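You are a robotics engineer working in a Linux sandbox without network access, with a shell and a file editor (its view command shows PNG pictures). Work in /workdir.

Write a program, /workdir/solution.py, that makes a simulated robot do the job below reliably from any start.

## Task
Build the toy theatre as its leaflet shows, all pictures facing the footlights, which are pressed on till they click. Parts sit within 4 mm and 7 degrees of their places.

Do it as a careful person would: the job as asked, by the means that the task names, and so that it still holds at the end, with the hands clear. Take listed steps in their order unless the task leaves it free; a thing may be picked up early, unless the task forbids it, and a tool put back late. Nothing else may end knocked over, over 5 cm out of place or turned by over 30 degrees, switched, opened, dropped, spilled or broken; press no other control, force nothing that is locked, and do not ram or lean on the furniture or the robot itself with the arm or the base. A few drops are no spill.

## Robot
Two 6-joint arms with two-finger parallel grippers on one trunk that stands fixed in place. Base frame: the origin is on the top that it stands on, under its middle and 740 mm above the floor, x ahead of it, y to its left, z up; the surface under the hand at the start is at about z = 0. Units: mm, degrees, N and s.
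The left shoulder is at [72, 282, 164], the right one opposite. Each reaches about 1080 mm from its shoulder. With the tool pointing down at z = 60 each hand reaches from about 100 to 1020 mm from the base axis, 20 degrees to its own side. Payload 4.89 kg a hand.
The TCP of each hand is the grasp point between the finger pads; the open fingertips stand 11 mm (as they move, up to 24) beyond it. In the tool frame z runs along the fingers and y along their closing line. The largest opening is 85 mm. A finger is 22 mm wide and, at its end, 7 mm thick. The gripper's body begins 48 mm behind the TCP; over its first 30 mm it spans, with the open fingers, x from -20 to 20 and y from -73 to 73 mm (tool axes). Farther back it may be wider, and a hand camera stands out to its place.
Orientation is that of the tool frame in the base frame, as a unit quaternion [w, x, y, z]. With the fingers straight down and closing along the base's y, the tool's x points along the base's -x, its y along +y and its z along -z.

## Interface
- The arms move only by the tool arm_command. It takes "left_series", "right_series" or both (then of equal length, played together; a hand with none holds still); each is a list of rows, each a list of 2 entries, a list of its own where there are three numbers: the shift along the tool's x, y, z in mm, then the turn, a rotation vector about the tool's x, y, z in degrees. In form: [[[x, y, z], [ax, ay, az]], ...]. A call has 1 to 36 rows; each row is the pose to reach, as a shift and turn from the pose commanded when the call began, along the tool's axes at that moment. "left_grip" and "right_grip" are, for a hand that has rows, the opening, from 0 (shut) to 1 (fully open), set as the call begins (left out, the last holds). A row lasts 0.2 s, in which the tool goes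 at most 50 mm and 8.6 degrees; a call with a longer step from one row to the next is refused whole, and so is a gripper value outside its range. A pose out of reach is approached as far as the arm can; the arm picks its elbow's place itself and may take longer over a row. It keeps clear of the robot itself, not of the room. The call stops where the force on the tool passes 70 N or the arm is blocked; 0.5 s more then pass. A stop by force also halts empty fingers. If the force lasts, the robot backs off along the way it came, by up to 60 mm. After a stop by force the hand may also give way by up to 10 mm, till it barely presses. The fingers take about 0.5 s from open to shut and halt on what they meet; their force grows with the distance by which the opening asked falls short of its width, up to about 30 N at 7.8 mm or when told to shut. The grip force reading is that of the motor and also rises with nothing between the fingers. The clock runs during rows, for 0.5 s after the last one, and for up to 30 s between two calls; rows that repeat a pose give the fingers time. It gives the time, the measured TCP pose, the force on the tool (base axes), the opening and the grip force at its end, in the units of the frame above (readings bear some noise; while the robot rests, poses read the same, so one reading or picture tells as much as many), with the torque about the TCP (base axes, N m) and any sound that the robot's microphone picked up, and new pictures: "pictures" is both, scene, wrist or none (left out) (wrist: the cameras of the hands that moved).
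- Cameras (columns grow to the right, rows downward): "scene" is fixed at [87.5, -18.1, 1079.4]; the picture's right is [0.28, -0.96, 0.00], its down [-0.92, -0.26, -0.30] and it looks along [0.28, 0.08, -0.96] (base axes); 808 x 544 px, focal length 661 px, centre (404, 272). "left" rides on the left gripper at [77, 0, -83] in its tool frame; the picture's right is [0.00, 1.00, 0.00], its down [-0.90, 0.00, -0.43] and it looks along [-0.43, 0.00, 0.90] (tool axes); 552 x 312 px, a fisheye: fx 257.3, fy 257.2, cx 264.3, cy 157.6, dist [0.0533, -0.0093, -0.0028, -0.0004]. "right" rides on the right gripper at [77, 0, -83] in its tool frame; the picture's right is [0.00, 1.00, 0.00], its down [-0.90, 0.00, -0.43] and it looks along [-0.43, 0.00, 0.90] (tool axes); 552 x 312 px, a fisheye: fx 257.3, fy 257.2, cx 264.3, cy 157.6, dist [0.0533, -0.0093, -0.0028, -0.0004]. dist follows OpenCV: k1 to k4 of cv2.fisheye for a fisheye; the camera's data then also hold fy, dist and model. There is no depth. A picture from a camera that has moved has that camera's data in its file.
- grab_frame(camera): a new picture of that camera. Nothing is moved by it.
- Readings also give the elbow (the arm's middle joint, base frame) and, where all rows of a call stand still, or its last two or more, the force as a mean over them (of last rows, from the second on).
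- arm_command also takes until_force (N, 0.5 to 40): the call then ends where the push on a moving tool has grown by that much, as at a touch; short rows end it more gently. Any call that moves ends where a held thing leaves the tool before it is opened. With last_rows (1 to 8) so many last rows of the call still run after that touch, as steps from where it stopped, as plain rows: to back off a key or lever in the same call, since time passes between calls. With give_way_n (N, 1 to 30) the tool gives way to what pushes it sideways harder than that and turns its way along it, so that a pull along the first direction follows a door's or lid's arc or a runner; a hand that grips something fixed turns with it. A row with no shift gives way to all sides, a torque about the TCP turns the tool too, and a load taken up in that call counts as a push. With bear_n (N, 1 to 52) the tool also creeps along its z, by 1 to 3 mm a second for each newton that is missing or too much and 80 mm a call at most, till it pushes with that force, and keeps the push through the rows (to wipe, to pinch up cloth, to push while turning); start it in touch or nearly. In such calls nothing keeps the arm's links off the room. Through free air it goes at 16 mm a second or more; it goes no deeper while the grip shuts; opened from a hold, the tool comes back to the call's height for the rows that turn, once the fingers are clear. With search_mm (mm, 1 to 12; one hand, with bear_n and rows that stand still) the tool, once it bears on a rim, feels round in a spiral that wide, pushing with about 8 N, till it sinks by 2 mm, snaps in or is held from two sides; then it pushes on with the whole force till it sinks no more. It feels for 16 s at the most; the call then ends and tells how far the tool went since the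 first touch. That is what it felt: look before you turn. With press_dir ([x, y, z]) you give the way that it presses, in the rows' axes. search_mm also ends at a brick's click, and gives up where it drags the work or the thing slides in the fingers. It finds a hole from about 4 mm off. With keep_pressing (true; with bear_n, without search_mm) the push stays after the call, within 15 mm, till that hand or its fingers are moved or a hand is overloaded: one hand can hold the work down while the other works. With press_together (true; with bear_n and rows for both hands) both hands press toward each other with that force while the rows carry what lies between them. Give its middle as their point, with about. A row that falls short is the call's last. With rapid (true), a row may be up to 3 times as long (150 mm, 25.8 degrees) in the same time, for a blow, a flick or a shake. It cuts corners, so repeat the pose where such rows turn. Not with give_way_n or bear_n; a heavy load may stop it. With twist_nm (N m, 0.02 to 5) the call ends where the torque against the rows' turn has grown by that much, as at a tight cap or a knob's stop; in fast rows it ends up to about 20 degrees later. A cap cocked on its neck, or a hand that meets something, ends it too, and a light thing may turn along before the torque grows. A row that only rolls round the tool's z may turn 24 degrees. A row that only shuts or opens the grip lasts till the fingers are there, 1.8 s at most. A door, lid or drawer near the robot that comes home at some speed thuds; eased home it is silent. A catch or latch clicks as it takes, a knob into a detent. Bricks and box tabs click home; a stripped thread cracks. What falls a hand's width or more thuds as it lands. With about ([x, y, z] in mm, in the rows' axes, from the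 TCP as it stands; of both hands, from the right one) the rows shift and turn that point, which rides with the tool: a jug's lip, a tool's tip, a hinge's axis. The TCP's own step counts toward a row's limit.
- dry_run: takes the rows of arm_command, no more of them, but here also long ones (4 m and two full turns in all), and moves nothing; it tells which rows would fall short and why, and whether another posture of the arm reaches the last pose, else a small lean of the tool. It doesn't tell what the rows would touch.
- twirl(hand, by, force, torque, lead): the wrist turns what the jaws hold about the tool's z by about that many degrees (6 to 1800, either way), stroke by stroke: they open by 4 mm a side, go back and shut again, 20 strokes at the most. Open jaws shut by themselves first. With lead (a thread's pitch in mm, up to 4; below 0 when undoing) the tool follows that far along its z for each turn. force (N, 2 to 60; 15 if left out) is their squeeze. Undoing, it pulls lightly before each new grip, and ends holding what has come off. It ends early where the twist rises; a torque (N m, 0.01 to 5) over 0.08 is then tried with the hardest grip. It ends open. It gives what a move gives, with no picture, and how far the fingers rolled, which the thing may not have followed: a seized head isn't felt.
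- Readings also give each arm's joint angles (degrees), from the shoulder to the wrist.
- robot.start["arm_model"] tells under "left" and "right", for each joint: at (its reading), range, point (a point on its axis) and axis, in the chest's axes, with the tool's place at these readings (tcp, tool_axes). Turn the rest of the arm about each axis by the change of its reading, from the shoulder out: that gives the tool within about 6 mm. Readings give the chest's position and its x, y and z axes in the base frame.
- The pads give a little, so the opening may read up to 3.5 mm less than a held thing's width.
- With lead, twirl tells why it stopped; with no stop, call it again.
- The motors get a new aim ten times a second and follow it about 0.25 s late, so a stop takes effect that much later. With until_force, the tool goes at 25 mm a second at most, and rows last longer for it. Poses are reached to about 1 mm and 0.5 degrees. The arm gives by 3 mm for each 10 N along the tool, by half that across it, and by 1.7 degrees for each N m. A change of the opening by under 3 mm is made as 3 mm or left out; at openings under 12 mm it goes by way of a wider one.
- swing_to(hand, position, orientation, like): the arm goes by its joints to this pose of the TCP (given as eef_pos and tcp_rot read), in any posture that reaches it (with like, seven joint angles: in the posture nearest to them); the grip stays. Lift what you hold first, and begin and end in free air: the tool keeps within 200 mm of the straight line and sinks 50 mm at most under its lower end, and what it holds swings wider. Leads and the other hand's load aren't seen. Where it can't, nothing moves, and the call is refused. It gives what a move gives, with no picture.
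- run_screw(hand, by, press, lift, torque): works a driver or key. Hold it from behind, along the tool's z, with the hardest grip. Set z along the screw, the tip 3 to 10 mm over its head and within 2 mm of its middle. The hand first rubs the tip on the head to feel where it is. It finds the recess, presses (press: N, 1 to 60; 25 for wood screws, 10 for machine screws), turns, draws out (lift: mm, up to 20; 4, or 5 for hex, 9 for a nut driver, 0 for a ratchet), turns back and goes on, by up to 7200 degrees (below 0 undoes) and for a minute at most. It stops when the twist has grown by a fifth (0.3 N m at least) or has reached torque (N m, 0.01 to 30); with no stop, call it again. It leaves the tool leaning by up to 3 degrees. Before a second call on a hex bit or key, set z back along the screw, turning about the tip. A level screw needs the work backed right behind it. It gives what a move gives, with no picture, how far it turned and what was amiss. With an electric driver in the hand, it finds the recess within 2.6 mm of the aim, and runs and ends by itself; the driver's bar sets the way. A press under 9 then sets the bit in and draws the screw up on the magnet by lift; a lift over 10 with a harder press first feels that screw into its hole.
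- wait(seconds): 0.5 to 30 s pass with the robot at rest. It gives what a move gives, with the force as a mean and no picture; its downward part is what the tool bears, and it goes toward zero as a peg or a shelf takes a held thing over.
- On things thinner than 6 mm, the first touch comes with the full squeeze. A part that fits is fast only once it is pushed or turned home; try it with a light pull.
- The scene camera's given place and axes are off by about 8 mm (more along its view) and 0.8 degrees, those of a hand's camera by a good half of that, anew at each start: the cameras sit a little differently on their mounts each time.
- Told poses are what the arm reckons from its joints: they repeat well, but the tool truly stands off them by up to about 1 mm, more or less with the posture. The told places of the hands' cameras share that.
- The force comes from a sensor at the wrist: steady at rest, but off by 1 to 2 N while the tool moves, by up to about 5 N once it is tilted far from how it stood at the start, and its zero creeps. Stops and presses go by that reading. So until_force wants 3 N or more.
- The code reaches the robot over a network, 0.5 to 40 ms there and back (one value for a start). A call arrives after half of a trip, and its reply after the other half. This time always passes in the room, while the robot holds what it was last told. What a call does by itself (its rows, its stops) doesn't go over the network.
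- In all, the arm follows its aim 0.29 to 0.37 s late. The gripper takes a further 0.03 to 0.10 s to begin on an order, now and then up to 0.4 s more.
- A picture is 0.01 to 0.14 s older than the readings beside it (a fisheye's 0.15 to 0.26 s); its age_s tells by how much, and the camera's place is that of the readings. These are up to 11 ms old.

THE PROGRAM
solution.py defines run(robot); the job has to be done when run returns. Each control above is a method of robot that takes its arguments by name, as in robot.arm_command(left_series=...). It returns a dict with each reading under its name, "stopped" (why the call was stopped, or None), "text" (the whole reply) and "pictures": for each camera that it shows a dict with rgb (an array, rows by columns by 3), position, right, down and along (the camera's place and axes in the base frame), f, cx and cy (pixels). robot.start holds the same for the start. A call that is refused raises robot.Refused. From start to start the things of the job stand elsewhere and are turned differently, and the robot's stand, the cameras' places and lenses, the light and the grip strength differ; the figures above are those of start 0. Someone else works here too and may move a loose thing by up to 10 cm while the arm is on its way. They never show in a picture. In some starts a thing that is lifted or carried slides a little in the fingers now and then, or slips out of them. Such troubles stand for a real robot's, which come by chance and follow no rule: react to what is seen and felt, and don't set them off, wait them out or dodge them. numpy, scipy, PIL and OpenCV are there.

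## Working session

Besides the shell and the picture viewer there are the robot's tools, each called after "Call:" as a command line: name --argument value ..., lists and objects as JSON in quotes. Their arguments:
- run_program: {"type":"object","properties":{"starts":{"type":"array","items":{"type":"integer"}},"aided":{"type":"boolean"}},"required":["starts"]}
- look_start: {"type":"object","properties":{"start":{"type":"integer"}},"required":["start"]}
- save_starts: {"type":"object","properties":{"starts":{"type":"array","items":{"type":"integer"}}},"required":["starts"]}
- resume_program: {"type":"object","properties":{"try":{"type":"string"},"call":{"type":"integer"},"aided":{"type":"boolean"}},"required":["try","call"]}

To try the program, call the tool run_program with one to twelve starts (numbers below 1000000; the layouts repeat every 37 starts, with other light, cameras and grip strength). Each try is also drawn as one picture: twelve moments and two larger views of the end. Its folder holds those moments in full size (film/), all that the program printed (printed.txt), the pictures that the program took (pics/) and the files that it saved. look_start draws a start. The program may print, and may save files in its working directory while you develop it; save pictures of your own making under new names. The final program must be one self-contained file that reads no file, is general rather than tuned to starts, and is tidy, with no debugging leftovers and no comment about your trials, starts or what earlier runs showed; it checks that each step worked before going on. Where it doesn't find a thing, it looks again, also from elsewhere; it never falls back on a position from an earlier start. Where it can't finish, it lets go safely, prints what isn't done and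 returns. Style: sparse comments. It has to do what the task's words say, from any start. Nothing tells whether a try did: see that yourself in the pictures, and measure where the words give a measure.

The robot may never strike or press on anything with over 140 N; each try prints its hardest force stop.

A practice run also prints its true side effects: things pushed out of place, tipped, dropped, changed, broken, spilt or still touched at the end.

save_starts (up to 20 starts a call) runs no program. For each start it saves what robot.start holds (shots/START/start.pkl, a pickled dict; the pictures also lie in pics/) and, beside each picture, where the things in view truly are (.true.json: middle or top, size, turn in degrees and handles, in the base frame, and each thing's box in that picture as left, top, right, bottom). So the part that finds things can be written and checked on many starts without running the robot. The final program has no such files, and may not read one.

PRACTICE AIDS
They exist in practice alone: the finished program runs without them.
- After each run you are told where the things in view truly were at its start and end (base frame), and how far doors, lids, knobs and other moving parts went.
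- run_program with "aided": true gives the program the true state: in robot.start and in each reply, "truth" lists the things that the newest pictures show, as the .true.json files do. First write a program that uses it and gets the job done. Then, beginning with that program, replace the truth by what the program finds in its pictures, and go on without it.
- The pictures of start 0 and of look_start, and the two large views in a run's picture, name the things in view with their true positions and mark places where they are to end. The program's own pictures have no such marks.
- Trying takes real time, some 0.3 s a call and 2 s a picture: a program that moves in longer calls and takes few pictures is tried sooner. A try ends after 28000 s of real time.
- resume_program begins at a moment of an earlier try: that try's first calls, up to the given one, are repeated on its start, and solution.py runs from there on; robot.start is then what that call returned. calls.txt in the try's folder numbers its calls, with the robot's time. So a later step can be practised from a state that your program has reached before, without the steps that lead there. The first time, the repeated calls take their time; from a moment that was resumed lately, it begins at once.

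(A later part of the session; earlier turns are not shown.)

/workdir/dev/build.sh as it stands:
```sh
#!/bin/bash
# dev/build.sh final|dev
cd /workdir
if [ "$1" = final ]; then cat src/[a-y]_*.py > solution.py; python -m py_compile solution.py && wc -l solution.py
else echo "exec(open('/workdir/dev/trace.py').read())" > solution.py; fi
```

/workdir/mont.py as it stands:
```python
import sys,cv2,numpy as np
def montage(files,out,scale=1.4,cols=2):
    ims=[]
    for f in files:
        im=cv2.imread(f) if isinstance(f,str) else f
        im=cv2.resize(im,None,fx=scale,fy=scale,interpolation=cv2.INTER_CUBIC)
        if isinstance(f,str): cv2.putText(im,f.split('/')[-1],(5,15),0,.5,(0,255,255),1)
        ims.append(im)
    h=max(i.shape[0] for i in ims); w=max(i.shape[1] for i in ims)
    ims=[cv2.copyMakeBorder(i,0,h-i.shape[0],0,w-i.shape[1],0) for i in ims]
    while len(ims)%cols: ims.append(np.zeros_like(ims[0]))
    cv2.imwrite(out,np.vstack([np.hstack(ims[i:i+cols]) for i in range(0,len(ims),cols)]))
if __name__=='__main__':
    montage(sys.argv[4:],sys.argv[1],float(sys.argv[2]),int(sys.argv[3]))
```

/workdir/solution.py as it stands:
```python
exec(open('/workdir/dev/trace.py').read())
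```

```bash
cd /workdir && cat src/k_job.py; cat dev/trace.py; cat dev/load.py
```

```text
# ---------------------------------------------------------------- the job

SPOTS = [("stage", (-8, 15, DECK)), ("panels", (0, -60, BLOCK)), ("panels", (70, -60, BLOCK)), ("panels", (60, 80, BOARD)),
         ("panels", (-20, 80, BOARD)), ("figures", (-65, 70, BOARD)), ("figures", (-65, -40, BOARD))]
PROBES = [(0, 0), (0, 0), (0, 2.5), (0, -2.5), (1.8, 0), (-1.8, 0), (0, 5), (0, -5)]
WIGGLE = [r * turn(Z, 60 * k)[:3, 0] for k, r in enumerate(np.r_[np.linspace(0.8, 2, 12), np.linspace(2, 0, 6)])]
KNOBS = (FOOTLIGHT, FINIAL)


class Step:
    """One part of the leaflet: its seat on the stage, how deep it goes in, and where beside that its rim can be felt."""

    def __init__(self, name, part, seat, depth, beside, opening):
        self.name, self.part, self.seat, self.depth, self.beside, self.opening = name, part, shift(seat), depth, beside, opening
        self.slide = 10 if part in KNOBS else 30
        self.lift = self.slide + 23

    def load(self, G, held):
        """The part's boxes in the axes of the tool at G, with room for it to slide down in the fingers."""
        return [b for down in (0, self.slide) for b in moved(shift(-down * G[2, :3]) @ held, self.part.boxes)]


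def leaflet_steps():
    flats = ["waves", "whale", "boat", "houses", "lighthouse", "hills", "clock tower", "fir tree", "sky"]
    top = SEAT + PILLAR_TOP
    return ([Step(f"footlight {i + 1}", FOOTLIGHT, (*p, DECK), STUD, (0, 5.5), 26) for i, p in enumerate(STUDS)]
            + [Step(name, FLATS[name], (*FLATS[name].slot, SEAT), DECK - SEAT, (3.5, 0), 14) for name in flats]
            + [Step(f"pillar {i + 1}", PILLAR, (*p, SEAT), DECK - SEAT, (5, 0), 32) for i, p in enumerate(SOCKETS)]
            + [Step("header", HEADER, (SOCKETS[0][0], 0, top), PEG_TOP - PILLAR_TOP, (0, 8), 16)]
            + [Step(f"finial {i + 1}", FINIAL, (*p, top + BEAM), PEG_TOP - PILLAR_TOP - BEAM, (0, 6), 26) for i, p in enumerate(SOCKETS)])


class Job:
    def __init__(self, robot):
        self.rig = Rig(robot)
        self.desk = Desk(self.rig)
        self.hands = (self.rig.left, self.rig.right)
        self.todo = leaflet_steps()
        self.troubles = (Blocked, robot.Refused)
        self.near, self.lean, self.litter, self.missed = None, None, [], []

    def build(self):
        self.desk.survey()
        while self.todo:
            step = self.todo[0]
            if step.name == "pillar 1":
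                self.hand_over(step, self.todo[1].seat)
            self.do(step)
            print(f"{self.todo.pop(0).name}: in place")

    def hand_over(self, step, socket):
        """If the right arm has no room at the left socket, it stands the pillar in the right one for the left hand."""
        desk, hand = self.desk, self.rig.right
        desk.park(self.rig.left)
        if not desk.fits(hand, desk.poses["stage"] @ step.seat @ down((0, 0, 104), 90), desk.gauge(hand, step.opening), 0, 12):
            relay = copy.copy(step)
            relay.seat = socket
            self.do(relay)

    def do(self, step):
        self.near = apply(self.desk.poses["figures" if step.part is HEADER else "panels"], (-100, 0, 0))
        failures = 0
        for _ in range(30):
            hand = next((hand for hand in self.hands if hand.load), None)
            try:
                if hand is None:
                    self.fetch(step)
                elif self.lean is not None:
                    self.set_aside(hand, step.part, self.lean)
                else:
                    return self.insert(hand, step)
            except self.troubles as trouble:
                print(f"{step.name}: {trouble}")
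                failures += 1
                if failures > 5:
                    raise
                if isinstance(trouble, Lost):
                    self.left_at(step.part, trouble.where)
                self.back_off()
        raise Blocked("it will not stand upright")

    def left_at(self, part, p):
        """Note that a part has been set down or has fallen there."""
        self.near = p
        self.litter.append(p)
        if part in KNOBS:
            self.desk.lead(part, 1.1, shift(*p[:2], floor_at(p, self.desk.supports())))

    def back_off(self):
        for hand in self.hands:
            if hand.T[2, 3] < 220:
                hand.aim = hand.T
                hand.line(shift(0, 0, 45) @ hand.aim, step=15, until_force=12)

    def fetch(self, step):
        self.lean = None
        if step.part is HEADER:
            self.fetch_header(step)
        elif step.part in KNOBS:
            self.fetch_knob(step)
        else:
            self.fetch_standing(step)

    def take(self, hand, step, name, G, held, widths):
        """Go down to the grasp G, shut the fingers and lift the part, which then has the pose `held` in the tool's axes."""
        opening = hand.width
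        self.missed.append(G)
        hand.reach(shift(0, 0, hand.aim[2, 3] - G[2, 3]) @ G)
        if hand.line(G, step=5, until_force=8):
            raise Blocked("the fingers meet something on the way down")
        hand.reach(G)
        hand.grip(0)
        if not widths[0] < hand.width < widths[1]:
            hand.grip(opening)
            raise Blocked("the fingers do not close on it")
        off = untwist(inv(G) @ hand.T) * (1, 0, 1, 0, 1, 0)
        hand.held, hand.load = inv(twist(off)) @ held, step.load(G, held)
        self.desk.remove(name)
        self.missed, self.litter = [], [p for p in self.litter if norm((p - G[:3, 3])[:2]) > 30]
        hand.line(shift(0, 0, step.lift) @ hand.aim, step=9)

    def blade_grasps(self, hand, step, name, spots):
        """Grasps at these spots (y, z, roll) of the part that have room where it is and at its seat.

        Each is the tool's pose in the part's axes before and after the fingers shut, which rights a rolled part."""
        desk = self.desk
        gaps = desk.gauge(hand, step.opening + 2, [name])
        options = itertools.product(spots, (0, 12, -12, 24, -24), (-90, 90) if hand is self.rig.left else (90, -90))
        for (y, z, roll), lean, yaw in sorted(options, key=lambda o: abs(o[0][0]) / 2 + 1.5 * abs(o[0][2]) + o[1] ** 2 / 14):
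            before, after = (shift(0, y, z + abs(lean) / 5) @ turn(Y, a) @ down((0, 0, 0), yaw, lean) @ shift(0, 0, -24) for a in (roll, 0))
            ends = desk.poses[name] @ before, desk.poses["stage"] @ step.seat @ after
            if all(desk.fits(hand, G, gaps, 0, 3) for G in ends):
                loaded = desk.gauge(hand, step.opening, [name], load=step.load(after, inv(after)))
                if all(desk.way_out(hand, G, step.lift, loaded) for G in ends):
                    yield before, after

    def fetch_standing(self, step):
        """Take a panel, figure or pillar from its rack, or from the stage."""
        desk, part = self.desk, step.part
        if step.name not in desk.poses:
            raise Blocked("it is no longer in its rack")
        base = desk.under[step.name]
        z, widths = (80, (15, 21)) if part is PILLAR else (part.grasp, (1.5, 5))
        for hand in self.hands[::-1 if base == "figures" else 1]:
            desk.park(self.rig.other(hand))
            for G, _ in self.blade_grasps(hand, step, step.name, [(0, z, 0)]):
                target = inv(desk.poses[base]) @ desk.poses[step.name] @ G
                if desk.approach(hand, base, shift(0, 0, part.height - z + 20) @ target, target, grip=step.opening + 2):
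                    return self.take(hand, step, step.name, desk.poses[step.name] @ G, inv(G), widths)
        raise Blocked("no hand can take it from its rack")

    def fetch_header(self, step):
        desk = self.desk
        T, name, _ = desk.find(HEADER, self.near)
        self.near, first = T[:3, 3], desk.hand_for(T[:3, 3])
        for hand in (first, self.rig.other(first)):
            desk.park(self.rig.other(hand))
            spots = [(y, 11 + abs(roll) / 4, roll) for roll in (0, 10, -10, 17, -17) for y in (0, 25, -25)]
            for G, after in self.blade_grasps(hand, step, name, spots):
                view = desk.look(hand, shift(0, 0, 55) @ T @ G, then=[T @ G], grip=step.opening + 2)
                if view:
                    T, share = refine([view], T, HEADER.rows, desk.solids(), (2, 2, 1), (4, 2.5, 2))
                    if share < 0.45:
                        raise Blocked("it is not where it was")
                    return self.take(hand, step, name, T @ G, inv(after), (2.5, 6.5))
        raise Blocked("no hand can take it where it lies")

    def knob_plans(self, step, T, name, plain):
        """The grasps that have room: hand, place for the other hand, tool pose, opening and lean for setting the part down."""
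        desk, solid = self.desk, step.part
        first = desk.hand_for(T[:3, 3])
        for grasps in (knob_grasps, rough_grasps) if plain else (functools.partial(rough_grasps, rooms=(26, 16)),):
            options = [option for option in grasps(solid, T) if all(norm(untwist(inv(G) @ option[1])) > 35 for G in self.missed)]
            for hand in (first, self.rig.other(first)):
                other = self.rig.other(hand)
                for park in PARKS[other.name]:
                    gauge = functools.cache(lambda opening: desk.gauge(hand, opening + 2, [name], other=other.ik(park)))
                    plans = ((hand, park, G, opening, lean) for _, G, opening, lean in options
                             if desk.fits(hand, G, gauge(opening), 0.5, 6) and desk.way_out(hand, G, step.lift, gauge(opening))
                             and (lean is None or next(self.release_poses(hand, solid, inv(G) @ T, lean, [name]), None) is not None))
                    yield from itertools.islice(plans, 30)

    def release_poses(self, hand, part, held, lean, without=()):
        """Where the hand can set the part down with this lean, at open spots."""
        desk = self.desk
        gaps = desk.gauge(hand, OPEN + 6, without, load=[])
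        for base, spot in SPOTS:
            p = apply(desk.poses[base], spot)
            if (distance(p + 12 * Z[None], desk.boxes([base, *without]))[0] < 35 or not desk.fits(hand, down(p + 26 * Z), gaps, 1, 20)
                    or any(norm((p - other)[:2]) < 60 for other in self.litter)):
                continue
            goals = []
            for yaw in range(0, 360, 30):
                R = down((0, 0, 0), yaw, lean)
                P = skin(moved(R @ held, part.boxes), 500) if isinstance(part, Flat) else apply(R @ held, part.points)
                G = shift(p - np.r_[P.mean(0)[:2], P[:, 2].min()]) @ R
                if desk.fits(hand, G, gaps, 0.2, 10):
                    q = hand.ik(G)
                    goals.append((min(gaps(q)[1], 40) + 30 * math.sin(math.radians(q[4])) - abs(q[5]) / 20, G))
            yield from (G for _, G in sorted(goals, key=lambda goal: -goal[0])[:3])

    def fetch_knob(self, step):
        """Take a footlight or finial; if it cannot be fitted with that grasp, `lean` tells how to set it down better."""
        desk, solid = self.desk, step.part
        T, name, plain = desk.find(solid, self.near)
        self.near = T[:3, 3]
        for hand, park, G, opening, self.lean in self.knob_plans(step, T, name, plain):
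            desk.park(self.rig.other(hand), park)
            view = desk.look(hand, shift(0, 0, 30) @ G, then=[G], grip=opening)
            if view:
                break
        else:
            self.missed = []
            raise Blocked("no hand can take it where it lies")
        seen_at = T
        if plain:
            seen_at, _ = refine([view], T, solid.rows, desk.solids(), (1, 1), (3, 2), lambda x, y: inv(T) @ shift(x, y, 0) @ T)
            if agreement([view], solid, seen_at, desk.solids()) < 0.3:
                raise Blocked("it is not where it was")
        self.take(hand, step, name, seen_at @ inv(T) @ G, inv(G) @ T, (12, opening - 3))
        if self.lean is None:
            hand.held[:3, :3] = (DOWN @ turn(Z, 90 if hand is self.rig.left else -90))[:3, :3]

    def set_aside(self, hand, part, lean):
        """Take the held part to an open spot, lower it till it touches, and let go."""
        for G in self.release_poses(hand, part, hand.held, lean):
            if self.desk.go(hand, shift(0, 0, 16) @ G, then=[G]):
                break
        hand.line(shift(0, 0, -hand.aim[2, 3]) @ hand.aim, step=2, until_force=3)
        T, hand.load = hand.T @ hand.held, []
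        hand.grip(hand.width + 16)
        hand.line(shift(0, 0, 45) @ hand.aim, step=15)
        self.left_at(part, apply(T, (0, 0, part.height / 2)))

    def insert(self, hand, step):
        """Bring the held part home, feeling for its hole, and let go once it is seated."""
        desk, snaps, knob = self.desk, self.rig.snaps, step.part in KNOBS
        depth, hover = step.depth, step.depth + step.slide + 5

        def at(z, x=0.0, y=0.0):
            return step.seat @ shift(x, y, z) @ inv(hand.held)

        def height():
            return (inv(desk.poses["stage"] @ step.seat) @ hand.T @ hand.held)[2, 3]

        def push(force):
            hand.line(shift(0, 0, -height() - 2 - force / 2) @ hand.aim, step=2, until_force=force)

        def bear(offsets, **options):
            hand.play([shift(p) @ hand.aim for p in offsets], press_dir=(-hand.aim[2, :3]).round(3).tolist(), **options)

        def seated():
            return self.rig.snaps > snaps if step.part is FOOTLIGHT else -4 < height() < 1.3

        for attempt, offset in enumerate([(0, 0)] * 3 if knob else PROBES):
            if attempt == 2 and not knob:
                desk.relocate(hand, "stage")
            if not desk.approach(hand, "stage", at(hover), at(0)):
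                raise Blocked(f"the {hand.name} hand finds no clear way")
            start = hover - 2
            if attempt or step.part is HEADER:
                # A touch on the rim tells how far the part has slid; a firm one also sets it straight in the fingers.
                hand.reach(desk.poses["stage"] @ at(start, *step.beside))
                push(3 if knob else 16)
                hand.held, start = hand.held @ shift(0, 0, depth - height()), depth + 4
                hand.line(desk.poses["stage"] @ at(start, *step.beside))
            hand.reach(desk.poses["stage"] @ at(start, *offset))
            push(4)
            before = hover
            while depth - 4 < height() < before - 0.7 and not seated():
                before = height()
                bear(WIGGLE, bear_n=4)
                push(5)
            if height() > depth - 2 and not isinstance(step.part, Flat):
                bear(np.zeros((2, 3)), bear_n=8, search_mm=min(3 + attempt, 6))
            for force in (10, 28, 12) if step.part is FOOTLIGHT else (10,):
                if height() < depth - 1.5 and (force == 12 or not seated()):
                    push(force)
            if seated():
                break
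            hand.line(shift(0, 0, hover - height()) @ hand.aim, step=6)
        else:
            self.lean = 0 if knob else None
            raise Blocked("it does not go home")
        hand.load = []
        hand.grip(step.opening)
        T = desk.poses["stage"] @ step.seat
        hand.line(shift(0, 0, T[2, 3] + step.part.height + 45 - hand.aim[2, 3]) @ hand.aim, step=15, look=True)
        desk.put(step.name, T, step.part.boxes, "stage")
        if not desk.confirm(hand, step.name, step.part):
            desk.remove(step.name)
            if step.part in desk.leads:
                desk.lead(step.part, 1.1, T)
            raise Blocked("it does not show in its place")

    def finish(self):
        """Let go of what is still held and take both hands away."""
        for hand in self.hands:
            try:
                if hand.load:
                    self.set_aside(hand, self.todo[0].part, 0)
                self.desk.park(hand)
            except self.troubles as trouble:
                print(f"{hand.name} hand: {trouble}")


def run(robot):
    job = Job(robot)
    try:
        job.build()
        print("The theatre is built.")
    except job.troubles as trouble:
        print(f"Stopped: {trouble}. Not done: {', '.join(step.name for step in job.todo)}.")
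    job.finish()
# dev wrapper: logs what the job does into calls.log, keeps views + state snapshots
exec(open('/workdir/dev/load.py').read())
import builtins,traceback,time
LOG=[None]; STORE=[]; JOB=[None]
def note(*a): LOG[0].f.write('# '+' '.join(map(str,a))+'\n'); LOG[0].f.flush()
def print(*a): note('PRINT',*a); SAID.append(' '.join(map(str,a)))
SAID=[]
def fmt(x):
    if isinstance(x,np.ndarray) and x.shape==(4,4): return f"T({x[0,3]:.1f},{x[1,3]:.1f},{x[2,3]:.1f}|y{yaw_of(x):.1f} t{angle(x[:3,2],Z):.0f})"
    if isinstance(x,np.ndarray): return str(x.round(2)) if x.size<8 else 'arr'
    if isinstance(x,(float,np.floating)): return f'{x:.2f}'
    if isinstance(x,(tuple,list)): return '['+' '.join(map(fmt,x))+']' if not(len(x) and isinstance(x[0],View)) and len(x)<7 else f'{len(x)}v'
    if hasattr(x,'name'): return x.name
    if isinstance(x,(str,int,bool,type(None))): return str(x)
    return '.'
DEPTH=[0]
def spy(owner,name,nargs=2,quiet=False,enter=False):
    f=owner[name] if isinstance(owner,dict) else getattr(owner,name); skip=0 if isinstance(owner,dict) else 1
    def g(*a,**k):
        if enter: note('>',name,*map(fmt,a[skip:skip+nargs]))
        DEPTH[0]+=quiet
        try: r=f(*a,**k)
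        finally: DEPTH[0]-=quiet
        if not DEPTH[0] and not enter: note(name,*map(fmt,a[skip:skip+nargs]),'=>',fmt(r))
        return r
    owner.__setitem__(name,g) if isinstance(owner,dict) else setattr(owner,name,g)
G_=globals()
spy(G_,'refine',2); spy(G_,'settle',2,True); spy(G_,'fit_knob',3,True); spy(G_,'agreement',2); spy(G_,'calibrate',1); spy(G_,'painted_side',1); spy(G_,'match',0)
spy(Desk,'fit_header',2,True); spy(Desk,'find',1); spy(Desk,'confirm',2); spy(Desk,'refit',2,True); spy(G_,'coverage',2); spy(Desk,'relocate',2,enter=True); spy(Desk,'park',0,enter=False) if 0 else None
for n_,k_ in(('take',4),('insert',2),('set_aside',3),('back_off',0)): spy(Job,n_,k_,enter=True)
_notice=Desk.notice
def notice(self,views,*a):
    _notice(self,views,*a); note('leads',*[s.name[:2]+':'+','.join(f"({T[0,3]:.0f},{T[1,3]:.0f}){k:.2f}" for k,T,n in L[:7]) for s,L in self.leads.items()])
Desk.notice=notice
_go=Room.go
def go_(self,hand,goal,*a,**k):
    r=_go(self,hand,goal,*a,**k)
    if not r: note('NOWAY',hand.name,fmt(goal))
    return r
Room.go=go_
_view=Hand.view
def view_(self):
    v=_view(self)
    if not STORE or STORE[-1][0]!=LOG[0].n:
        w=copy.copy(v); w.rgb=v.rgb.astype(np.uint8); STORE.append((LOG[0].n,self.name,w.__dict__,dict(JOB[0].desk.poses),self.T,self.width,self.held.copy()))
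    return v
Hand.view=view_
_line=Hand.play
def play_(self,poses,*a,**k):
    r=_line(self,poses,*a,**k); j=JOB[0]
    if self.load and ('until_force' in k or 'bear_n' in k) and j.todo and 'stage' in j.desk.poses:
        note('   err',untwist(inv(j.desk.poses['stage']@j.todo[0].seat)@self.T@self.held).round(1).tolist())
    return r
Hand.play=play_
SNAP={}
def snapshot(job):
    d=job.desk; sol=lambda s:s.name
    SNAP[LOG[0].n]=pickle.dumps(dict(things=d.things,poses=d.poses,shapes=d.shapes,under=d.under,leads={s.name:v for s,v in d.leads.items()},todo=len(job.todo),
        hands={h.name:(h.mount,h.cast,h.aim,h.load,h.held) for h in job.hands}))
    note('SNAP',job.todo[0].name,'at call',LOG[0].n)
def restore(job,path,call):
    S=pickle.loads(pickle.load(open(path+'/snaps.pkl','rb'))[call]); d=job.desk
    d.things,d.poses,d.shapes,d.under=S['things'],S['poses'],S['shapes'],S['under']; d.travel=150.; d.count=itertools.count(1000)
    d.leads={s:S['leads'][s.name] for s in d.leads}; job.todo=job.todo[-S['todo']:]
    for h in job.hands: h.mount[:],h.cast[:],h.aim,h.load,h.held=S['hands'][h.name]; h.unloaded=h.force
    d.survey=lambda:None
_do=Job.do
def do_(self,step):
    snapshot(self); pickle.dump(SNAP,open('snaps.pkl','wb')); return _do(self,step)
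Job.do=do_
_init=Job.__init__
SETUP=[lambda job:None]
def init_(self,robot): _init(self,robot); JOB[0]=self; SETUP[0](self)
Job.__init__=init_
_run=run
def run(robot):
    LOG[0]=Spy(robot)
    try: _run(LOG[0])
    except Exception: note(traceback.format_exc()); SAID.append(traceback.format_exc()[-100:])
    finally:
        pickle.dump(STORE,open('views.pkl','wb'))
        builtins.print(' | '.join(s for s in SAID if not s.endswith('in place'))[-160:])
import glob,pickle,sys
sys.path.insert(0,'/workdir')
for _f in sorted(glob.glob('/workdir/src/[a-y]_*.py')):
    exec(compile(open(_f).read(),_f,'exec'),globals())
from mont import montage
class Fake:
    def __init__(s,n): s.start=pickle.load(open(f'/workdir/shots/{n}/start.pkl','rb'))
def jpath(h,G):
    q0,q1=h.ik(h.T),h.ik(G)
    n=2
    while True:
        P=[h.fk(q0+(q1-q0)*i/n) for i in range(n+1)]
        d=[untwist(inv(a)@b) for a,b in zip(P,P[1:])]
        if max(norm(x[:3]) for x in d)<45 and max(norm(x[3:]) for x in d)<8: return P[1:]
        n+=1
CAM=pose(np.column_stack([[0,1,0],[-.9026,0,-.4305],[-.4305,0,.9026]]),(77,0,-83))
def eye_pose(target,az,el,d):
    R=down((0,0,0),az,-(90-el-25.5)); C=R@CAM
    return shift(np.array(target)-C[:3,2]*d-C[:3,3])@R
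CAP=[1500]
class Spy:
    """Logs calls to calls.log and keeps replies with pictures."""
    def __init__(s,robot):
        s._r=robot; s.start={'arm_model':Fake(1).start['arm_model'],**robot.start}; s.Refused=robot.Refused; s.n=0; s.f=open('calls.log','w'); s.keep=[]; s.t=0
    def __getattr__(s,name):
        fn=getattr(s._r,name)
        def call(**k):
            if getattr(s,'t',0)-s.start.get('time',0)>CAP[0]: raise RuntimeError('dev time cap')
            try: r=fn(**k); s.t=r.get('time',s.t) if name!='dry_run' else s.t
            except s.Refused as e:
                s.f.write(f'REFUSED {name} {e}\n'); s.f.flush(); raise
            if name!='dry_run':
                s.n+=1
                o={a:(f"{len(b)}r {np.round(b[-1],1).ravel().tolist()}" if a.endswith('series') else b) for a,b in k.items()}
                hs=[h for h in('left','right') if h+'_series' in k] or ['left']
                t=' '.join(f"{r.get(h+'_eef_pos')} w{r.get(h+'_width')} F{r.get(h+'_wrist_force')} M{r.get(h+'_moment')}" for h in hs)
                known=('left_','right_','chest','time','left joints','right joints')
                extra=' ; '.join(l for l in r['text'].split('\n') if not l.startswith(known))
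                s.f.write(f"{s.n} t{r.get('time')} {name[:4]} {o} -> {t} {extra}\n"); s.f.flush()
            elif 'fall short' in r['text']: s.f.write('DRY '+r['text'][:300].replace('\n',' ')+'\n'); s.f.flush()
            return r
        return call
def draw(view,items,scale=2):
    im=cv2.resize(np.ascontiguousarray(view.rgb[...,::-1]).astype(np.uint8),None,fx=scale,fy=scale,interpolation=cv2.INTER_CUBIC)
    for uv,col in items:
        for p in np.asarray(uv).reshape(-1,2):
            if np.all(np.abs(p)<5000): cv2.circle(im,tuple(int(a) for a in ((p+.5)*scale-.5)*8),6,col,-1,cv2.LINE_AA,3)
    return im
def leaflet_boxes(T):
    return [box((0,-210,-3),(297,210,0),T@turn(Y,-55)), box((60,-210,0),(180,210,80),T), box((175,-900,0),(400,900,1200),T), box((-900,-900,0),(400,-620,1200),T)]
def truth_desk(n):
    job=Job(FakeRobot(n)); d=job.desk; t={x['name']:x for x in shot_truth(n)}
    P=lambda x: flat(*x['centre'][:2],x['yaw']+90)
    A=P(t['waves panel'])@shift(105,60,0); B=P(t['sailing boat figure'])@shift(-25,20,0)
    for name,T in zip(BASES,(P(t['theatre stage']),A,B)): d.put(name,T,BASES[name][4])
    for name,(part,rack,place) in STORED.items(): d.put(name,d.poses[rack]@shift(*place,9),part.boxes,rack)
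    d.put('leaflet',flat(A[0,3]+159,A[1,3]-330,0),LEAFLET); back,right=A[0,3]+331,B[1,3]-325
    d.things["walls"]=[box((back,-1200,0),(back+300,1200,1200)),box((-900,right-300,0),(back,right,1200))]; d.travel=150.
    if 'theatre header' in t: d.put('loose header',laid(P(t['theatre header']),d.supports()),HEADER.boxes)
    for h in job.hands: setq(h,h.ik(PARKS[h.name][0]))
    return job
import json
def shot_truth(n):
    out={}
    for cam in ('scene','left','right'):
        t=json.load(open(f'/workdir/shots/{n}/pics/000_{cam}.true.json'))
        t=t if isinstance(t,list) else [v for v in t.values() if isinstance(v,list)][0]
        for x in t: out[(x['name'],tuple(x['centre']))]=x
    return list(out.values())
def setq(h,q):
    T=h.fk(q); x,y,z,w=Rotation.from_matrix(T[:3,:3]).as_quat(); L=h.rig.last
    L[h.name+'_joint angles']=np.insert(q,2,0); L[h.name+'_eef_pos']=T[:3,3]; L[h.name+'_tcp_rot']=[w,x,y,z]; h.aim=T
def sheet(ims,cols=2,out='/workdir/tmp/a.png'):
    h=max(i.shape[0] for i in ims); w=max(i.shape[1] for i in ims); rows=-(-len(ims)//cols)
    S=np.zeros((h*rows,w*cols,3),np.uint8)
    for k,i in enumerate(ims): S[k//cols*h:k//cols*h+i.shape[0],k%cols*w:k%cols*w+i.shape[1]]=i
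    cv2.imwrite(out,S)
def replay(run):
    """rig + views (with .tag,.hand) of a data-collection run"""
    D=pickle.load(open(f'/workdir/runs/{run}/data.pkl','rb')); rig=Rig(Fake(1)); V=[]
    for d in D['data']:
        h=getattr(rig,d['hand']); o=rig.other(h); setq(rig.left,d['ql']); setq(rig.right,d['qr'])
        rig.last[h.name+'_width']=d['w']; rig.last[o.name+'_width']=d['wo']; rig.last['pictures']={h.name:d['pic']}
        v=h.view(); v.tag=d['tag']; v.hand=h.name; V.append(v)
    return rig,V,D
RUNS=[f'012_start{s}' for s in (0,2,7,9,13,15,17,18,26,33)]
def stored(run):
    out={}
    for n,hand,d,poses,T,w,held in pickle.load(open(f'/workdir/runs/{run}/views.pkl','rb')):
        v=View.__new__(View); v.__dict__.update(d); v.rgb=v.rgb.astype(np.float32); v.hand,v.poses,v.tool,v.width,v.held,v.n=hand,poses,T,w,held,n; out[n]=v
    return out
class FakeRobot(Fake):
    class Refused(Exception): pass
def offline(run,call):
    """a job restored from a snapshot, arms parked, for planning tests"""
    job=Job(FakeRobot(1)); S=pickle.loads(pickle.load(open(f'/workdir/runs/{run}/snaps.pkl','rb'))[call]); d=job.desk
    d.things,d.poses,d.shapes,d.under=S['things'],S['poses'],S['shapes'],S['under']; d.travel=150.; d.count=itertools.count(1000)
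    d.leads={s:S['leads'][s.name] for s in d.leads}; job.todo=job.todo[-S['todo']:]
    for h in job.hands: setq(h,h.ik(PARKS[h.name][0]))
    return job
def face(v,T,ys,zs,k=3,x=0):
    u,w=np.meshgrid(np.arange(*ys,1/k),np.arange(*zs,1/k)); return np.clip(v.sample(v.project(apply(T,np.dstack([x+0*u,u,w]))))[...,::-1],0,255).astype(np.uint8)[::-1]
```

```bash
cd /workdir && dev/build.sh dev && cat dev/sum.py dev/show.sh
```

```text
import sys,re,glob,json
verbose='-v' in sys.argv
for d in sorted(glob.glob(f'/workdir/runs/{sys.argv[1]}_start*'),key=lambda s:int(s.split('start')[-1])):
    if len(sys.argv)>2 and sys.argv[2].isdigit() and d.split('start')[-1] not in sys.argv[2:]: continue
    out=[];cur=None;t=0;n=0;last=''
    for l in open(d+'/calls.log'):
        m=re.match(r'(\d+) t([\d.]+)',l)
        if m:
            n,t=int(m[1]),float(m[2])
            if 'search_mm' in l: cur.append('S')
            h=re.search(r'heard: ([^;\n]*)',l)
            if h and 'snap' not in h[1]: (cur if cur else out).append('<'+h[1].strip()+'>')
            if 'left the tool' in l: cur.append(f'LOST@{n}')
        elif l.startswith('# SNAP'):
            cur=[l[7:].split(' at ')[0].replace('footlight ','fo').replace('finial ','fi').replace('pillar ','p')[:5]+f'@{n}:']; out.append(cur); ins=False
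        elif l.startswith('# > insert'): ins=True
        elif l.startswith('# > set_aside'): cur.append('R'); ins=False
        elif l.startswith('#    err') and ins: cur.append('%g'%round(json.loads(l[8:])[2]))
        elif l.startswith('# > relocate'): (cur if cur else out).append('RELOC-'+l.split()[-1])
        elif l.startswith('# fit_knob') and float(l.split()[-2])<.55: cur.append('x')
        elif l.startswith('# fit_header') and float(l.split()[-1][:-1])<.6: cur.append('x')
        elif l.startswith('DRY'): (cur if cur else out).append('D')
        elif l.startswith('REFUSED'): (cur if cur else out).append('REFUSED')
        elif l.startswith('# PRINT') and 'in place' not in l:
            s=l[8:].strip().split('Not done')[0]; s=s.split(': ',1)[-1][:40]
            (cur if cur else out).append('!' if s==last else '['+s+']'); last=s
        elif 'Traceback' in l: out.append('CRASH')
    txt=[]
    for c in out:
        if isinstance(c,str): txt.append(c); continue
        plain=all(re.fullmatch(r'-?\d+|S',x) for x in c[1:]) and len(c)<=5
        if verbose or not plain: txt.append(re.sub(r'(D ){2,}',lambda m:f'D*{len(m[0])//2} ',' '.join(c)+' ').strip())
    print(d.split('start')[-1],f'{t:.0f}s/{n}:',' | '.join(txt).replace(' !','!'))
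#!/bin/bash
# show.sh RUN FROM TO
sed -n "/^$2 t/,/^$3 t/p" /workdir/runs/$1/calls.log | sed -E "s/'(left|right)_series': '([0-9]+r) [^']*'/\1\2/; s/ M\[[^]]*\]//; s/the force on the tool changed.*/FC/; s/'press_dir[^]]*\]//; s/ t[0-9.]+ arm_//; s/'pictures': 'wrist'/P/; s/'(left|right)_grip': ([0-9.]{3,4})[0-9]*/g\2/; s/'until_force': /uf/; s/stopped in row [0-9]+ \([a-z ]*\)://; s/ F\[[^]]*, ([^],]*)\]/ F\1/" | cut -c1-${4:-150}
```

Call:
run_program --starts '[4,7,24,26,17,3,5,6]'

```text
start 4: the program ran to its end; ended at 896 s after 463 calls; force stops 0; side effects: none; picture: runs/019_start4/film.png
truly, at the start (base frame, mm): theatre stage middle [349.0, 118.0, 14.0], turned -89.0 degrees; waves panel middle [291.0, 379.0, 27.0], turned -90.0 degrees; sailing boat figure middle [421.0, -191.0, 44.0], turned -90.0 degrees; whale figure middle [421.0, -91.0, 37.0], turned -90.0 degrees; lighthouse figure middle [491.0, -131.0, 58.0], turned -90.0 degrees; houses panel middle [361.0, 379.0, 41.0], turned -90.0 degrees; fir tree figure middle [491.0, -201.0, 59.0], turned -90.0 degrees; clock tower figure middle [491.0, -61.0, 60.0], turned -90.0 degrees; hills panel middle [432.0, 379.0, 54.0], turned -90.0 degrees; sky panel middle [503.0, 379.0, 68.0], turned -90.0 degrees; pillar middle [421.0, -286.0, 77.0], turned -90.0 degrees; finial middle [466.0, 211.0, 8.0], turned 7.0 degrees; pillar middle [491.0, -286.0, 77.0], turned -90.0 degrees; finial middle [185.0, 473.0, 16.0], turned -166.0 degrees; theatre header middle [679.0, -203.0, 21.0], turned -98.0 degrees; footlight middle [180.0, 183.0, 9.0], turned -4.0 degrees
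truly, at the end (base frame, mm): theatre stage middle [358.0, 120.0, 14.0], turned -89.0 degrees; waves panel middle [306.0, 120.0, 25.0], turned -89.0 degrees; sailing boat figure middle [327.0, 160.0, 42.0], turned -89.0 degrees; whale figure middle [330.0, 94.0, 35.0], turned -89.0 degrees; lighthouse figure middle [354.0, 56.0, 56.0], turned -89.0 degrees; houses panel middle [373.0, 120.0, 39.0], turned -89.0 degrees; fir tree figure middle [393.0, 180.0, 57.0], turned -89.0 degrees; clock tower figure middle [394.0, 126.0, 58.0], turned -89.0 degrees; hills panel middle [418.0, 121.0, 52.0], turned -89.0 degrees; sky panel middle [438.0, 121.0, 66.0], turned -89.0 degrees; pillar middle [278.0, 217.0, 75.0], turned -89.0 degrees; finial middle [279.0, 217.0, 148.0], turned 64.0 degrees; pillar middle [282.0, 21.0, 75.0], turned -89.0 degrees; finial middle [282.0, 21.0, 148.0], turned -15.0 degrees; theatre header middle [280.0, 119.0, 146.0], turned -89.0 degrees; footlight middle [277.0, 159.0, 29.0], turned -93.0 degrees
er: the right hand finds no clear way | header: the right hand finds no clear way | finial 1: the fingers meet something on the way down | The theatre is built.

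start 7: the program ran to its end; ended at 857 s after 447 calls; force stops 0; side effects: none; picture: runs/019_start7/film.png
truly, at the start (base frame, mm): theatre stage middle [326.0, 35.0, 14.0], turned -89.0 degrees; waves panel middle [291.0, 279.0, 27.0], turned -90.0 degrees; sailing boat figure middle [400.0, -279.0, 44.0], turned -90.0 degrees; whale figure middle [400.0, -179.0, 37.0], turned -90.0 degrees; lighthouse figure middle [470.0, -219.0, 58.0], turned -90.0 degrees; houses panel middle [361.0, 279.0, 41.0], turned -90.0 degrees; fir tree figure middle [470.0, -289.0, 59.0], turned -90.0 degrees; clock tower figure middle [470.0, -149.0, 60.0], turned -90.0 degrees; hills panel middle [431.0, 279.0, 54.0], turned -90.0 degrees; sky panel middle [503.0, 279.0, 68.0], turned -90.0 degrees; pillar middle [399.0, -374.0, 77.0], turned -90.0 degrees; finial middle [183.0, 334.0, 16.0], turned 161.0 degrees; pillar middle [469.0, -374.0, 77.0], turned -90.0 degrees; theatre header middle [269.0, -366.0, 30.0], turned -109.0 degrees; footlight middle [384.0, 167.0, 8.0], turned 4.0 degrees; footlight middle [76.0, 120.0, 9.0], turned -119.0 degrees
truly, at the end (base frame, mm): theatre stage middle [337.0, 36.0, 14.0], turned -89.0 degrees; waves panel middle [285.0, 36.0, 25.0], turned -89.0 degrees; sailing boat figure middle [306.0, 76.0, 42.0], turned -89.0 degrees; whale figure middle [309.0, 10.0, 35.0], turned -89.0 degrees; lighthouse figure middle [330.0, -27.0, 56.0], turned -89.0 degrees; houses panel middle [353.0, 37.0, 39.0], turned -89.0 degrees; fir tree figure middle [370.0, 97.0, 57.0], turned -89.0 degrees; clock tower figure middle [371.0, 42.0, 58.0], turned -89.0 degrees; hills panel middle [397.0, 38.0, 52.0], turned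 -89.0 degrees; sky panel middle [414.0, 38.0, 66.0], turned -89.0 degrees; pillar middle [258.0, 133.0, 75.0], turned -89.0 degrees; finial middle [258.0, 133.0, 148.0], turned -78.0 degrees; pillar middle [261.0, -63.0, 75.0], turned -89.0 degrees; finial middle [261.0, -63.0, 148.0], turned -45.0 degrees; theatre header middle [260.0, 35.0, 146.0], turned -89.0 degrees; footlight middle [256.0, 75.0, 29.0], turned 86.0 degrees
The theatre is built.

start 24: the program ran to its end; ended at 512 s after 265 calls; force stops 0; side effects: none; picture: runs/019_start24/film.png
truly, at the start (base frame, mm): theatre stage middle [333.0, 28.0, 14.0], turned -83.0 degrees; waves panel middle [291.0, 279.0, 27.0], turned -90.0 degrees; sailing boat figure middle [413.0, -294.0, 44.0], turned -91.0 degrees; whale figure middle [415.0, -194.0, 37.0], turned -91.0 degrees; lighthouse figure middle [484.0, -235.0, 58.0], turned -91.0 degrees; houses panel middle [361.0, 279.0, 41.0], turned -90.0 degrees; fir tree figure middle [483.0, -305.0, 59.0], turned -91.0 degrees; clock tower figure middle [485.0, -165.0, 60.0], turned -91.0 degrees; hills panel middle [431.0, 279.0, 54.0], turned -90.0 degrees; sky panel middle [503.0, 279.0, 68.0], turned -90.0 degrees; pillar middle [412.0, -389.0, 77.0], turned -91.0 degrees; finial middle [500.0, 134.0, 16.0], turned 43.0 degrees; pillar middle [482.0, -390.0, 77.0], turned -91.0 degrees; finial middle [269.0, 487.0, 25.0], turned -141.0 degrees; theatre header middle [230.0, -308.0, 29.0], turned -176.0 degrees; footlight middle [259.0, 429.0, 18.0], turned 5.0 degrees
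truly, at the end (base frame, mm): theatre stage middle [338.0, 30.0, 14.0], turned -83.0 degrees; waves panel middle [286.0, 24.0, 25.0], turned -83.0 degrees; sailing boat figure middle [303.0, 67.0, 42.0], turned -83.0 degrees; whale figure middle [311.0, 0.0, 35.0], turned -83.0 degrees; lighthouse figure middle [337.0, -34.0, 56.0], turned -83.0 degrees; houses panel middle [353.0, 32.0, 39.0], turned -83.0 degrees; fir tree figure middle [364.0, 94.0, 57.0], turned -83.0 degrees; clock tower figure middle [373.0, 39.0, 58.0], turned -83.0 degrees; hills panel middle [397.0, 37.0, 52.0], turned -83.0 degrees; sky panel middle [504.0, 279.0, 68.0], turned -90.0 degrees; pillar middle [412.0, -389.0, 77.0], turned -91.0 degrees; finial middle [500.0, 134.0, 16.0], turned 43.0 degrees; pillar middle [482.0, -390.0, 77.0], turned -91.0 degrees; finial middle [269.0, 487.0, 25.0], turned -141.0 degrees; theatre header middle [230.0, -308.0, 29.0], turned -176.0 degrees; footlight middle [253.0, 60.0, 29.0], turned -104.0 degrees
ts rack | fir tree: it is no longer in its rack | Stopped: it is no longer in its rack. Not done: fir tree, sky, pillar 1, pillar 2, header, finial 1, finial 2.

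start 26: the program ran to its end; ended at 827 s after 449 calls; force stops 0; side effects: none; picture: runs/019_start26/film.png
truly, at the start (base frame, mm): theatre stage middle [345.0, 28.0, 14.0], turned -90.0 degrees; waves panel middle [291.0, 279.0, 27.0], turned -90.0 degrees; sailing boat figure middle [379.0, -292.0, 44.0], turned -89.0 degrees; whale figure middle [377.0, -192.0, 37.0], turned -89.0 degrees; lighthouse figure middle [448.0, -231.0, 58.0], turned -89.0 degrees; houses panel middle [361.0, 279.0, 41.0], turned -90.0 degrees; fir tree figure middle [449.0, -301.0, 59.0], turned -89.0 degrees; clock tower figure middle [447.0, -161.0, 60.0], turned -89.0 degrees; hills panel middle [431.0, 279.0, 54.0], turned -90.0 degrees; sky panel middle [503.0, 279.0, 68.0], turned -90.0 degrees; pillar middle [380.0, -387.0, 77.0], turned -89.0 degrees; finial middle [149.0, 174.0, 16.0], turned -72.0 degrees; pillar middle [450.0, -386.0, 77.0], turned -89.0 degrees; finial middle [579.0, 424.0, 8.0], turned 57.0 degrees; theatre header middle [236.0, -343.0, 30.0], turned -159.0 degrees; footlight middle [133.0, 300.0, 9.0], turned 41.0 degrees
truly, at the end (base frame, mm): theatre stage middle [348.0, 27.0, 14.0], turned -91.0 degrees; waves panel middle [297.0, 28.0, 25.0], turned -90.0 degrees; sailing boat figure middle [319.0, 68.0, 42.0], turned -90.0 degrees; whale figure middle [318.0, 1.0, 35.0], turned -90.0 degrees; lighthouse figure middle [340.0, -36.0, 56.0], turned -91.0 degrees; houses panel middle [363.0, 27.0, 39.0], turned -91.0 degrees; fir tree figure middle [387.0, 87.0, 57.0], turned -91.0 degrees; clock tower figure middle [385.0, 33.0, 58.0], turned -90.0 degrees; hills panel middle [409.0, 27.0, 52.0], turned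 -91.0 degrees; sky panel middle [429.0, 27.0, 66.0], turned -90.0 degrees; pillar middle [271.0, 126.0, 75.0], turned -90.0 degrees; finial middle [271.0, 126.0, 148.0], turned -162.0 degrees; pillar middle [270.0, -70.0, 75.0], turned -91.0 degrees; finial middle [270.0, -70.0, 148.0], turned -17.0 degrees; theatre header middle [271.0, 28.0, 146.0], turned -90.0 degrees; footlight middle [268.0, -12.0, 29.0], turned -9.0 degrees
The theatre is built.

start 17: the program ran to its end; ended at 1479 s after 792 calls; force stops 0; side effects: studio towel was pushed out of place; picture: runs/019_start17/film.png
truly, at the start (base frame, mm): theatre stage middle [361.0, 35.0, 14.0], turned -89.0 degrees; waves panel middle [291.0, 279.0, 27.0], turned -90.0 degrees; sailing boat figure middle [391.0, -286.0, 44.0], turned -93.0 degrees; whale figure middle [396.0, -187.0, 37.0], turned -93.0 degrees; lighthouse figure middle [464.0, -230.0, 58.0], turned -93.0 degrees; houses panel middle [361.0, 279.0, 41.0], turned -90.0 degrees; fir tree figure middle [461.0, -300.0, 59.0], turned -93.0 degrees; clock tower figure middle [467.0, -160.0, 60.0], turned -93.0 degrees; hills panel middle [431.0, 279.0, 54.0], turned -90.0 degrees; sky panel middle [503.0, 279.0, 68.0], turned -90.0 degrees; pillar middle [387.0, -381.0, 77.0], turned -93.0 degrees; finial middle [218.0, 298.0, 16.0], turned -173.0 degrees; pillar middle [457.0, -385.0, 77.0], turned -93.0 degrees; finial middle [654.0, 462.0, 17.0], turned 78.0 degrees; theatre header middle [203.0, -230.0, 27.0], turned 60.0 degrees; footlight middle [193.0, 410.0, 9.0], turned 149.0 degrees
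truly, at the end (base frame, mm): theatre stage middle [363.0, 38.0, 14.0], turned -90.0 degrees; waves panel middle [312.0, 38.0, 25.0], turned -90.0 degrees; sailing boat figure middle [333.0, 77.0, 42.0], turned -90.0 degrees; whale figure middle [333.0, 12.0, 35.0], turned -90.0 degrees; lighthouse figure middle [356.0, -26.0, 56.0], turned -90.0 degrees; houses panel middle [377.0, 38.0, 39.0], turned -90.0 degrees; fir tree figure middle [399.0, 98.0, 57.0], turned -90.0 degrees; clock tower figure middle [400.0, 43.0, 58.0], turned -90.0 degrees; hills panel middle [423.0, 38.0, 52.0], turned -90.0 degrees; sky panel middle [442.0, 38.0, 66.0], turned -90.0 degrees; pillar middle [285.0, 135.0, 75.0], turned -90.0 degrees; finial middle [286.0, 135.0, 148.0], turned -67.0 degrees; pillar middle [286.0, -61.0, 75.0], turned -90.0 degrees; finial middle [391.0, 276.0, 39.0], turned 141.0 degrees; theatre header middle [285.0, 38.0, 146.0], turned -90.0 degrees; footlight middle [283.0, 77.0, 29.0], turned -165.0 degrees
Stopped: it will not stand upright. Not done: finial 2.

start 3: the program ran to its end; ended at 100 s after 58 calls; force stops 0; side effects: none; picture: runs/019_start3/film.png
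truly, at the start (base frame, mm): theatre stage middle [358.0, 44.0, 14.0], turned -94.0 degrees; waves panel middle [291.0, 279.0, 27.0], turned -90.0 degrees; sailing boat figure middle [403.0, -293.0, 44.0], turned -88.0 degrees; whale figure middle [400.0, -194.0, 37.0], turned -88.0 degrees; lighthouse figure middle [472.0, -231.0, 58.0], turned -88.0 degrees; houses panel middle [361.0, 279.0, 41.0], turned -90.0 degrees; fir tree figure middle [474.0, -301.0, 59.0], turned -88.0 degrees; clock tower figure middle [469.0, -161.0, 60.0], turned -88.0 degrees; hills panel middle [431.0, 279.0, 54.0], turned -90.0 degrees; sky panel middle [503.0, 279.0, 68.0], turned -90.0 degrees; pillar middle [406.0, -388.0, 77.0], turned -88.0 degrees; finial middle [203.0, 356.0, 16.0], turned -9.0 degrees; pillar middle [476.0, -386.0, 77.0], turned -88.0 degrees; finial middle [222.0, 475.0, 16.0], turned 34.0 degrees; theatre header middle [277.0, -220.0, 30.0], turned -33.0 degrees; footlight middle [154.0, 324.0, 9.0], turned 163.0 degrees
truly, at the end (base frame, mm): theatre stage middle [296.0, 56.0, 14.0], turned -95.0 degrees; waves panel middle [291.0, 279.0, 27.0], turned -90.0 degrees; sailing boat figure middle [403.0, -293.0, 44.0], turned -88.0 degrees; whale figure middle [400.0, -194.0, 37.0], turned -88.0 degrees; lighthouse figure middle [472.0, -231.0, 58.0], turned -88.0 degrees; houses panel middle [361.0, 279.0, 41.0], turned -90.0 degrees; fir tree figure middle [474.0, -301.0, 59.0], turned -88.0 degrees; clock tower figure middle [469.0, -161.0, 60.0], turned -88.0 degrees; hills panel middle [431.0, 279.0, 54.0], turned -90.0 degrees; sky panel middle [503.0, 279.0, 68.0], turned -90.0 degrees; pillar middle [406.0, -388.0, 77.0], turned -88.0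 degrees; finial middle [203.0, 356.0, 16.0], turned -9.0 degrees; pillar middle [476.0, -386.0, 77.0], turned -88.0 degrees; finial middle [222.0, 475.0, 16.0], turned 34.0 degrees; theatre header middle [277.0, -220.0, 30.0], turned -33.0 degrees; footlight middle [154.0, 324.0, 9.0], turned 163.0 degrees
. Not done: footlight 1, footlight 2, waves, whale, boat, houses, lighthouse, hills, clock tower, fir tree, sky, pillar 1, pillar 2, header, finial 1, finial 2.

start 5: the program ran to its end; ended at 500 s after 254 calls; force stops 0; side effects: none; picture: runs/019_start5/film.png
truly, at the start (base frame, mm): theatre stage middle [286.0, -16.0, 14.0], turned -90.0 degrees; waves panel middle [241.0, 229.0, 27.0], turned -90.0 degrees; sailing boat figure middle [345.0, -342.0, 44.0], turned -95.0 degrees; whale figure middle [354.0, -243.0, 37.0], turned -95.0 degrees; lighthouse figure middle [420.0, -288.0, 58.0], turned -95.0 degrees; houses panel middle [311.0, 229.0, 41.0], turned -90.0 degrees; fir tree figure middle [414.0, -358.0, 59.0], turned -95.0 degrees; clock tower figure middle [426.0, -218.0, 60.0], turned -95.0 degrees; hills panel middle [381.0, 229.0, 54.0], turned -90.0 degrees; sky panel middle [453.0, 229.0, 68.0], turned -90.0 degrees; pillar middle [337.0, -436.0, 77.0], turned -95.0 degrees; finial middle [449.0, 474.0, 16.0], turned 145.0 degrees; pillar middle [407.0, -442.0, 77.0], turned -95.0 degrees; finial middle [298.0, 415.0, 25.0], turned -48.0 degrees; theatre header middle [224.0, -290.0, 30.0], turned -108.0 degrees; footlight middle [346.0, 468.0, 9.0], turned -130.0 degrees
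truly, at the end (base frame, mm): theatre stage middle [292.0, -14.0, 14.0], turned -91.0 degrees; waves panel middle [240.0, -14.0, 25.0], turned -91.0 degrees; sailing boat figure middle [262.0, 26.0, 42.0], turned -91.0 degrees; whale figure middle [262.0, -40.0, 35.0], turned -91.0 degrees; lighthouse figure middle [283.0, -78.0, 56.0], turned -91.0 degrees; houses panel middle [306.0, -15.0, 39.0], turned -91.0 degrees; fir tree figure middle [327.0, 45.0, 57.0], turned -91.0 degrees; clock tower figure middle [328.0, -10.0, 58.0], turned -91.0 degrees; hills panel middle [351.0, -15.0, 52.0], turned -91.0 degrees; sky panel middle [454.0, 229.0, 68.0], turned -90.0 degrees; pillar middle [338.0, -436.0, 77.0], turned -95.0 degrees; finial middle [449.0, 474.0, 16.0], turned 145.0 degrees; pillar middle [408.0, -443.0, 77.0], turned -95.0 degrees; finial middle [299.0, 415.0, 25.0], turned -48.0 degrees; theatre header middle [225.0, -290.0, 30.0], turned -108.0 degrees; footlight middle [212.0, 26.0, 29.0], turned 66.0 degrees
ts rack | fir tree: it is no longer in its rack | Stopped: it is no longer in its rack. Not done: fir tree, sky, pillar 1, pillar 2, header, finial 1, finial 2.

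start 6: the program ran to its end; ended at 762 s after 415 calls; force stops 0; side effects: none; picture: runs/019_start6/film.png
truly, at the start (base frame, mm): theatre stage middle [314.0, 41.0, 14.0], turned -96.0 degrees; waves panel middle [291.0, 279.0, 27.0], turned -90.0 degrees; sailing boat figure middle [407.0, -294.0, 44.0], turned -93.0 degrees; whale figure middle [412.0, -195.0, 37.0], turned -93.0 degrees; lighthouse figure middle [480.0, -238.0, 58.0], turned -93.0 degrees; houses panel middle [361.0, 279.0, 41.0], turned -90.0 degrees; fir tree figure middle [476.0, -308.0, 59.0], turned -93.0 degrees; clock tower figure middle [483.0, -168.0, 60.0], turned -93.0 degrees; hills panel middle [431.0, 279.0, 54.0], turned -90.0 degrees; sky panel middle [503.0, 279.0, 68.0], turned -90.0 degrees; pillar middle [402.0, -389.0, 77.0], turned -93.0 degrees; finial middle [482.0, 518.0, 16.0], turned 92.0 degrees; pillar middle [472.0, -393.0, 77.0], turned -93.0 degrees; finial middle [194.0, 386.0, 16.0], turned -122.0 degrees; theatre header middle [206.0, -192.0, 28.0], turned 18.0 degrees; footlight middle [279.0, 468.0, 18.0], turned -164.0 degrees
truly, at the end (base frame, mm): theatre stage middle [314.0, 43.0, 14.0], turned -97.0 degrees; waves panel middle [263.0, 49.0, 25.0], turned -97.0 degrees; sailing boat figure middle [291.0, 86.0, 42.0], turned -97.0 degrees; whale figure middle [281.0, 20.0, 35.0], turned -97.0 degrees; lighthouse figure middle [299.0, -20.0, 56.0], turned -97.0 degrees; houses panel middle [329.0, 41.0, 39.0], turned -97.0 degrees; fir tree figure middle [357.0, 98.0, 57.0], turned -96.0 degrees; clock tower figure middle [353.0, 43.0, 58.0], turned -97.0 degrees; hills panel middle [374.0, 36.0, 52.0], turned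 -97.0 degrees; sky panel middle [392.0, 34.0, 66.0], turned -97.0 degrees; pillar middle [248.0, 149.0, 75.0], turned -97.0 degrees; finial middle [225.0, -44.0, 148.0], turned -79.0 degrees; pillar middle [225.0, -45.0, 75.0], turned -97.0 degrees; finial middle [248.0, 149.0, 148.0], turned -9.0 degrees; theatre header middle [237.0, 52.0, 146.0], turned -96.0 degrees; footlight middle [230.0, 13.0, 29.0], turned 55.0 degrees
The theatre is built.
```

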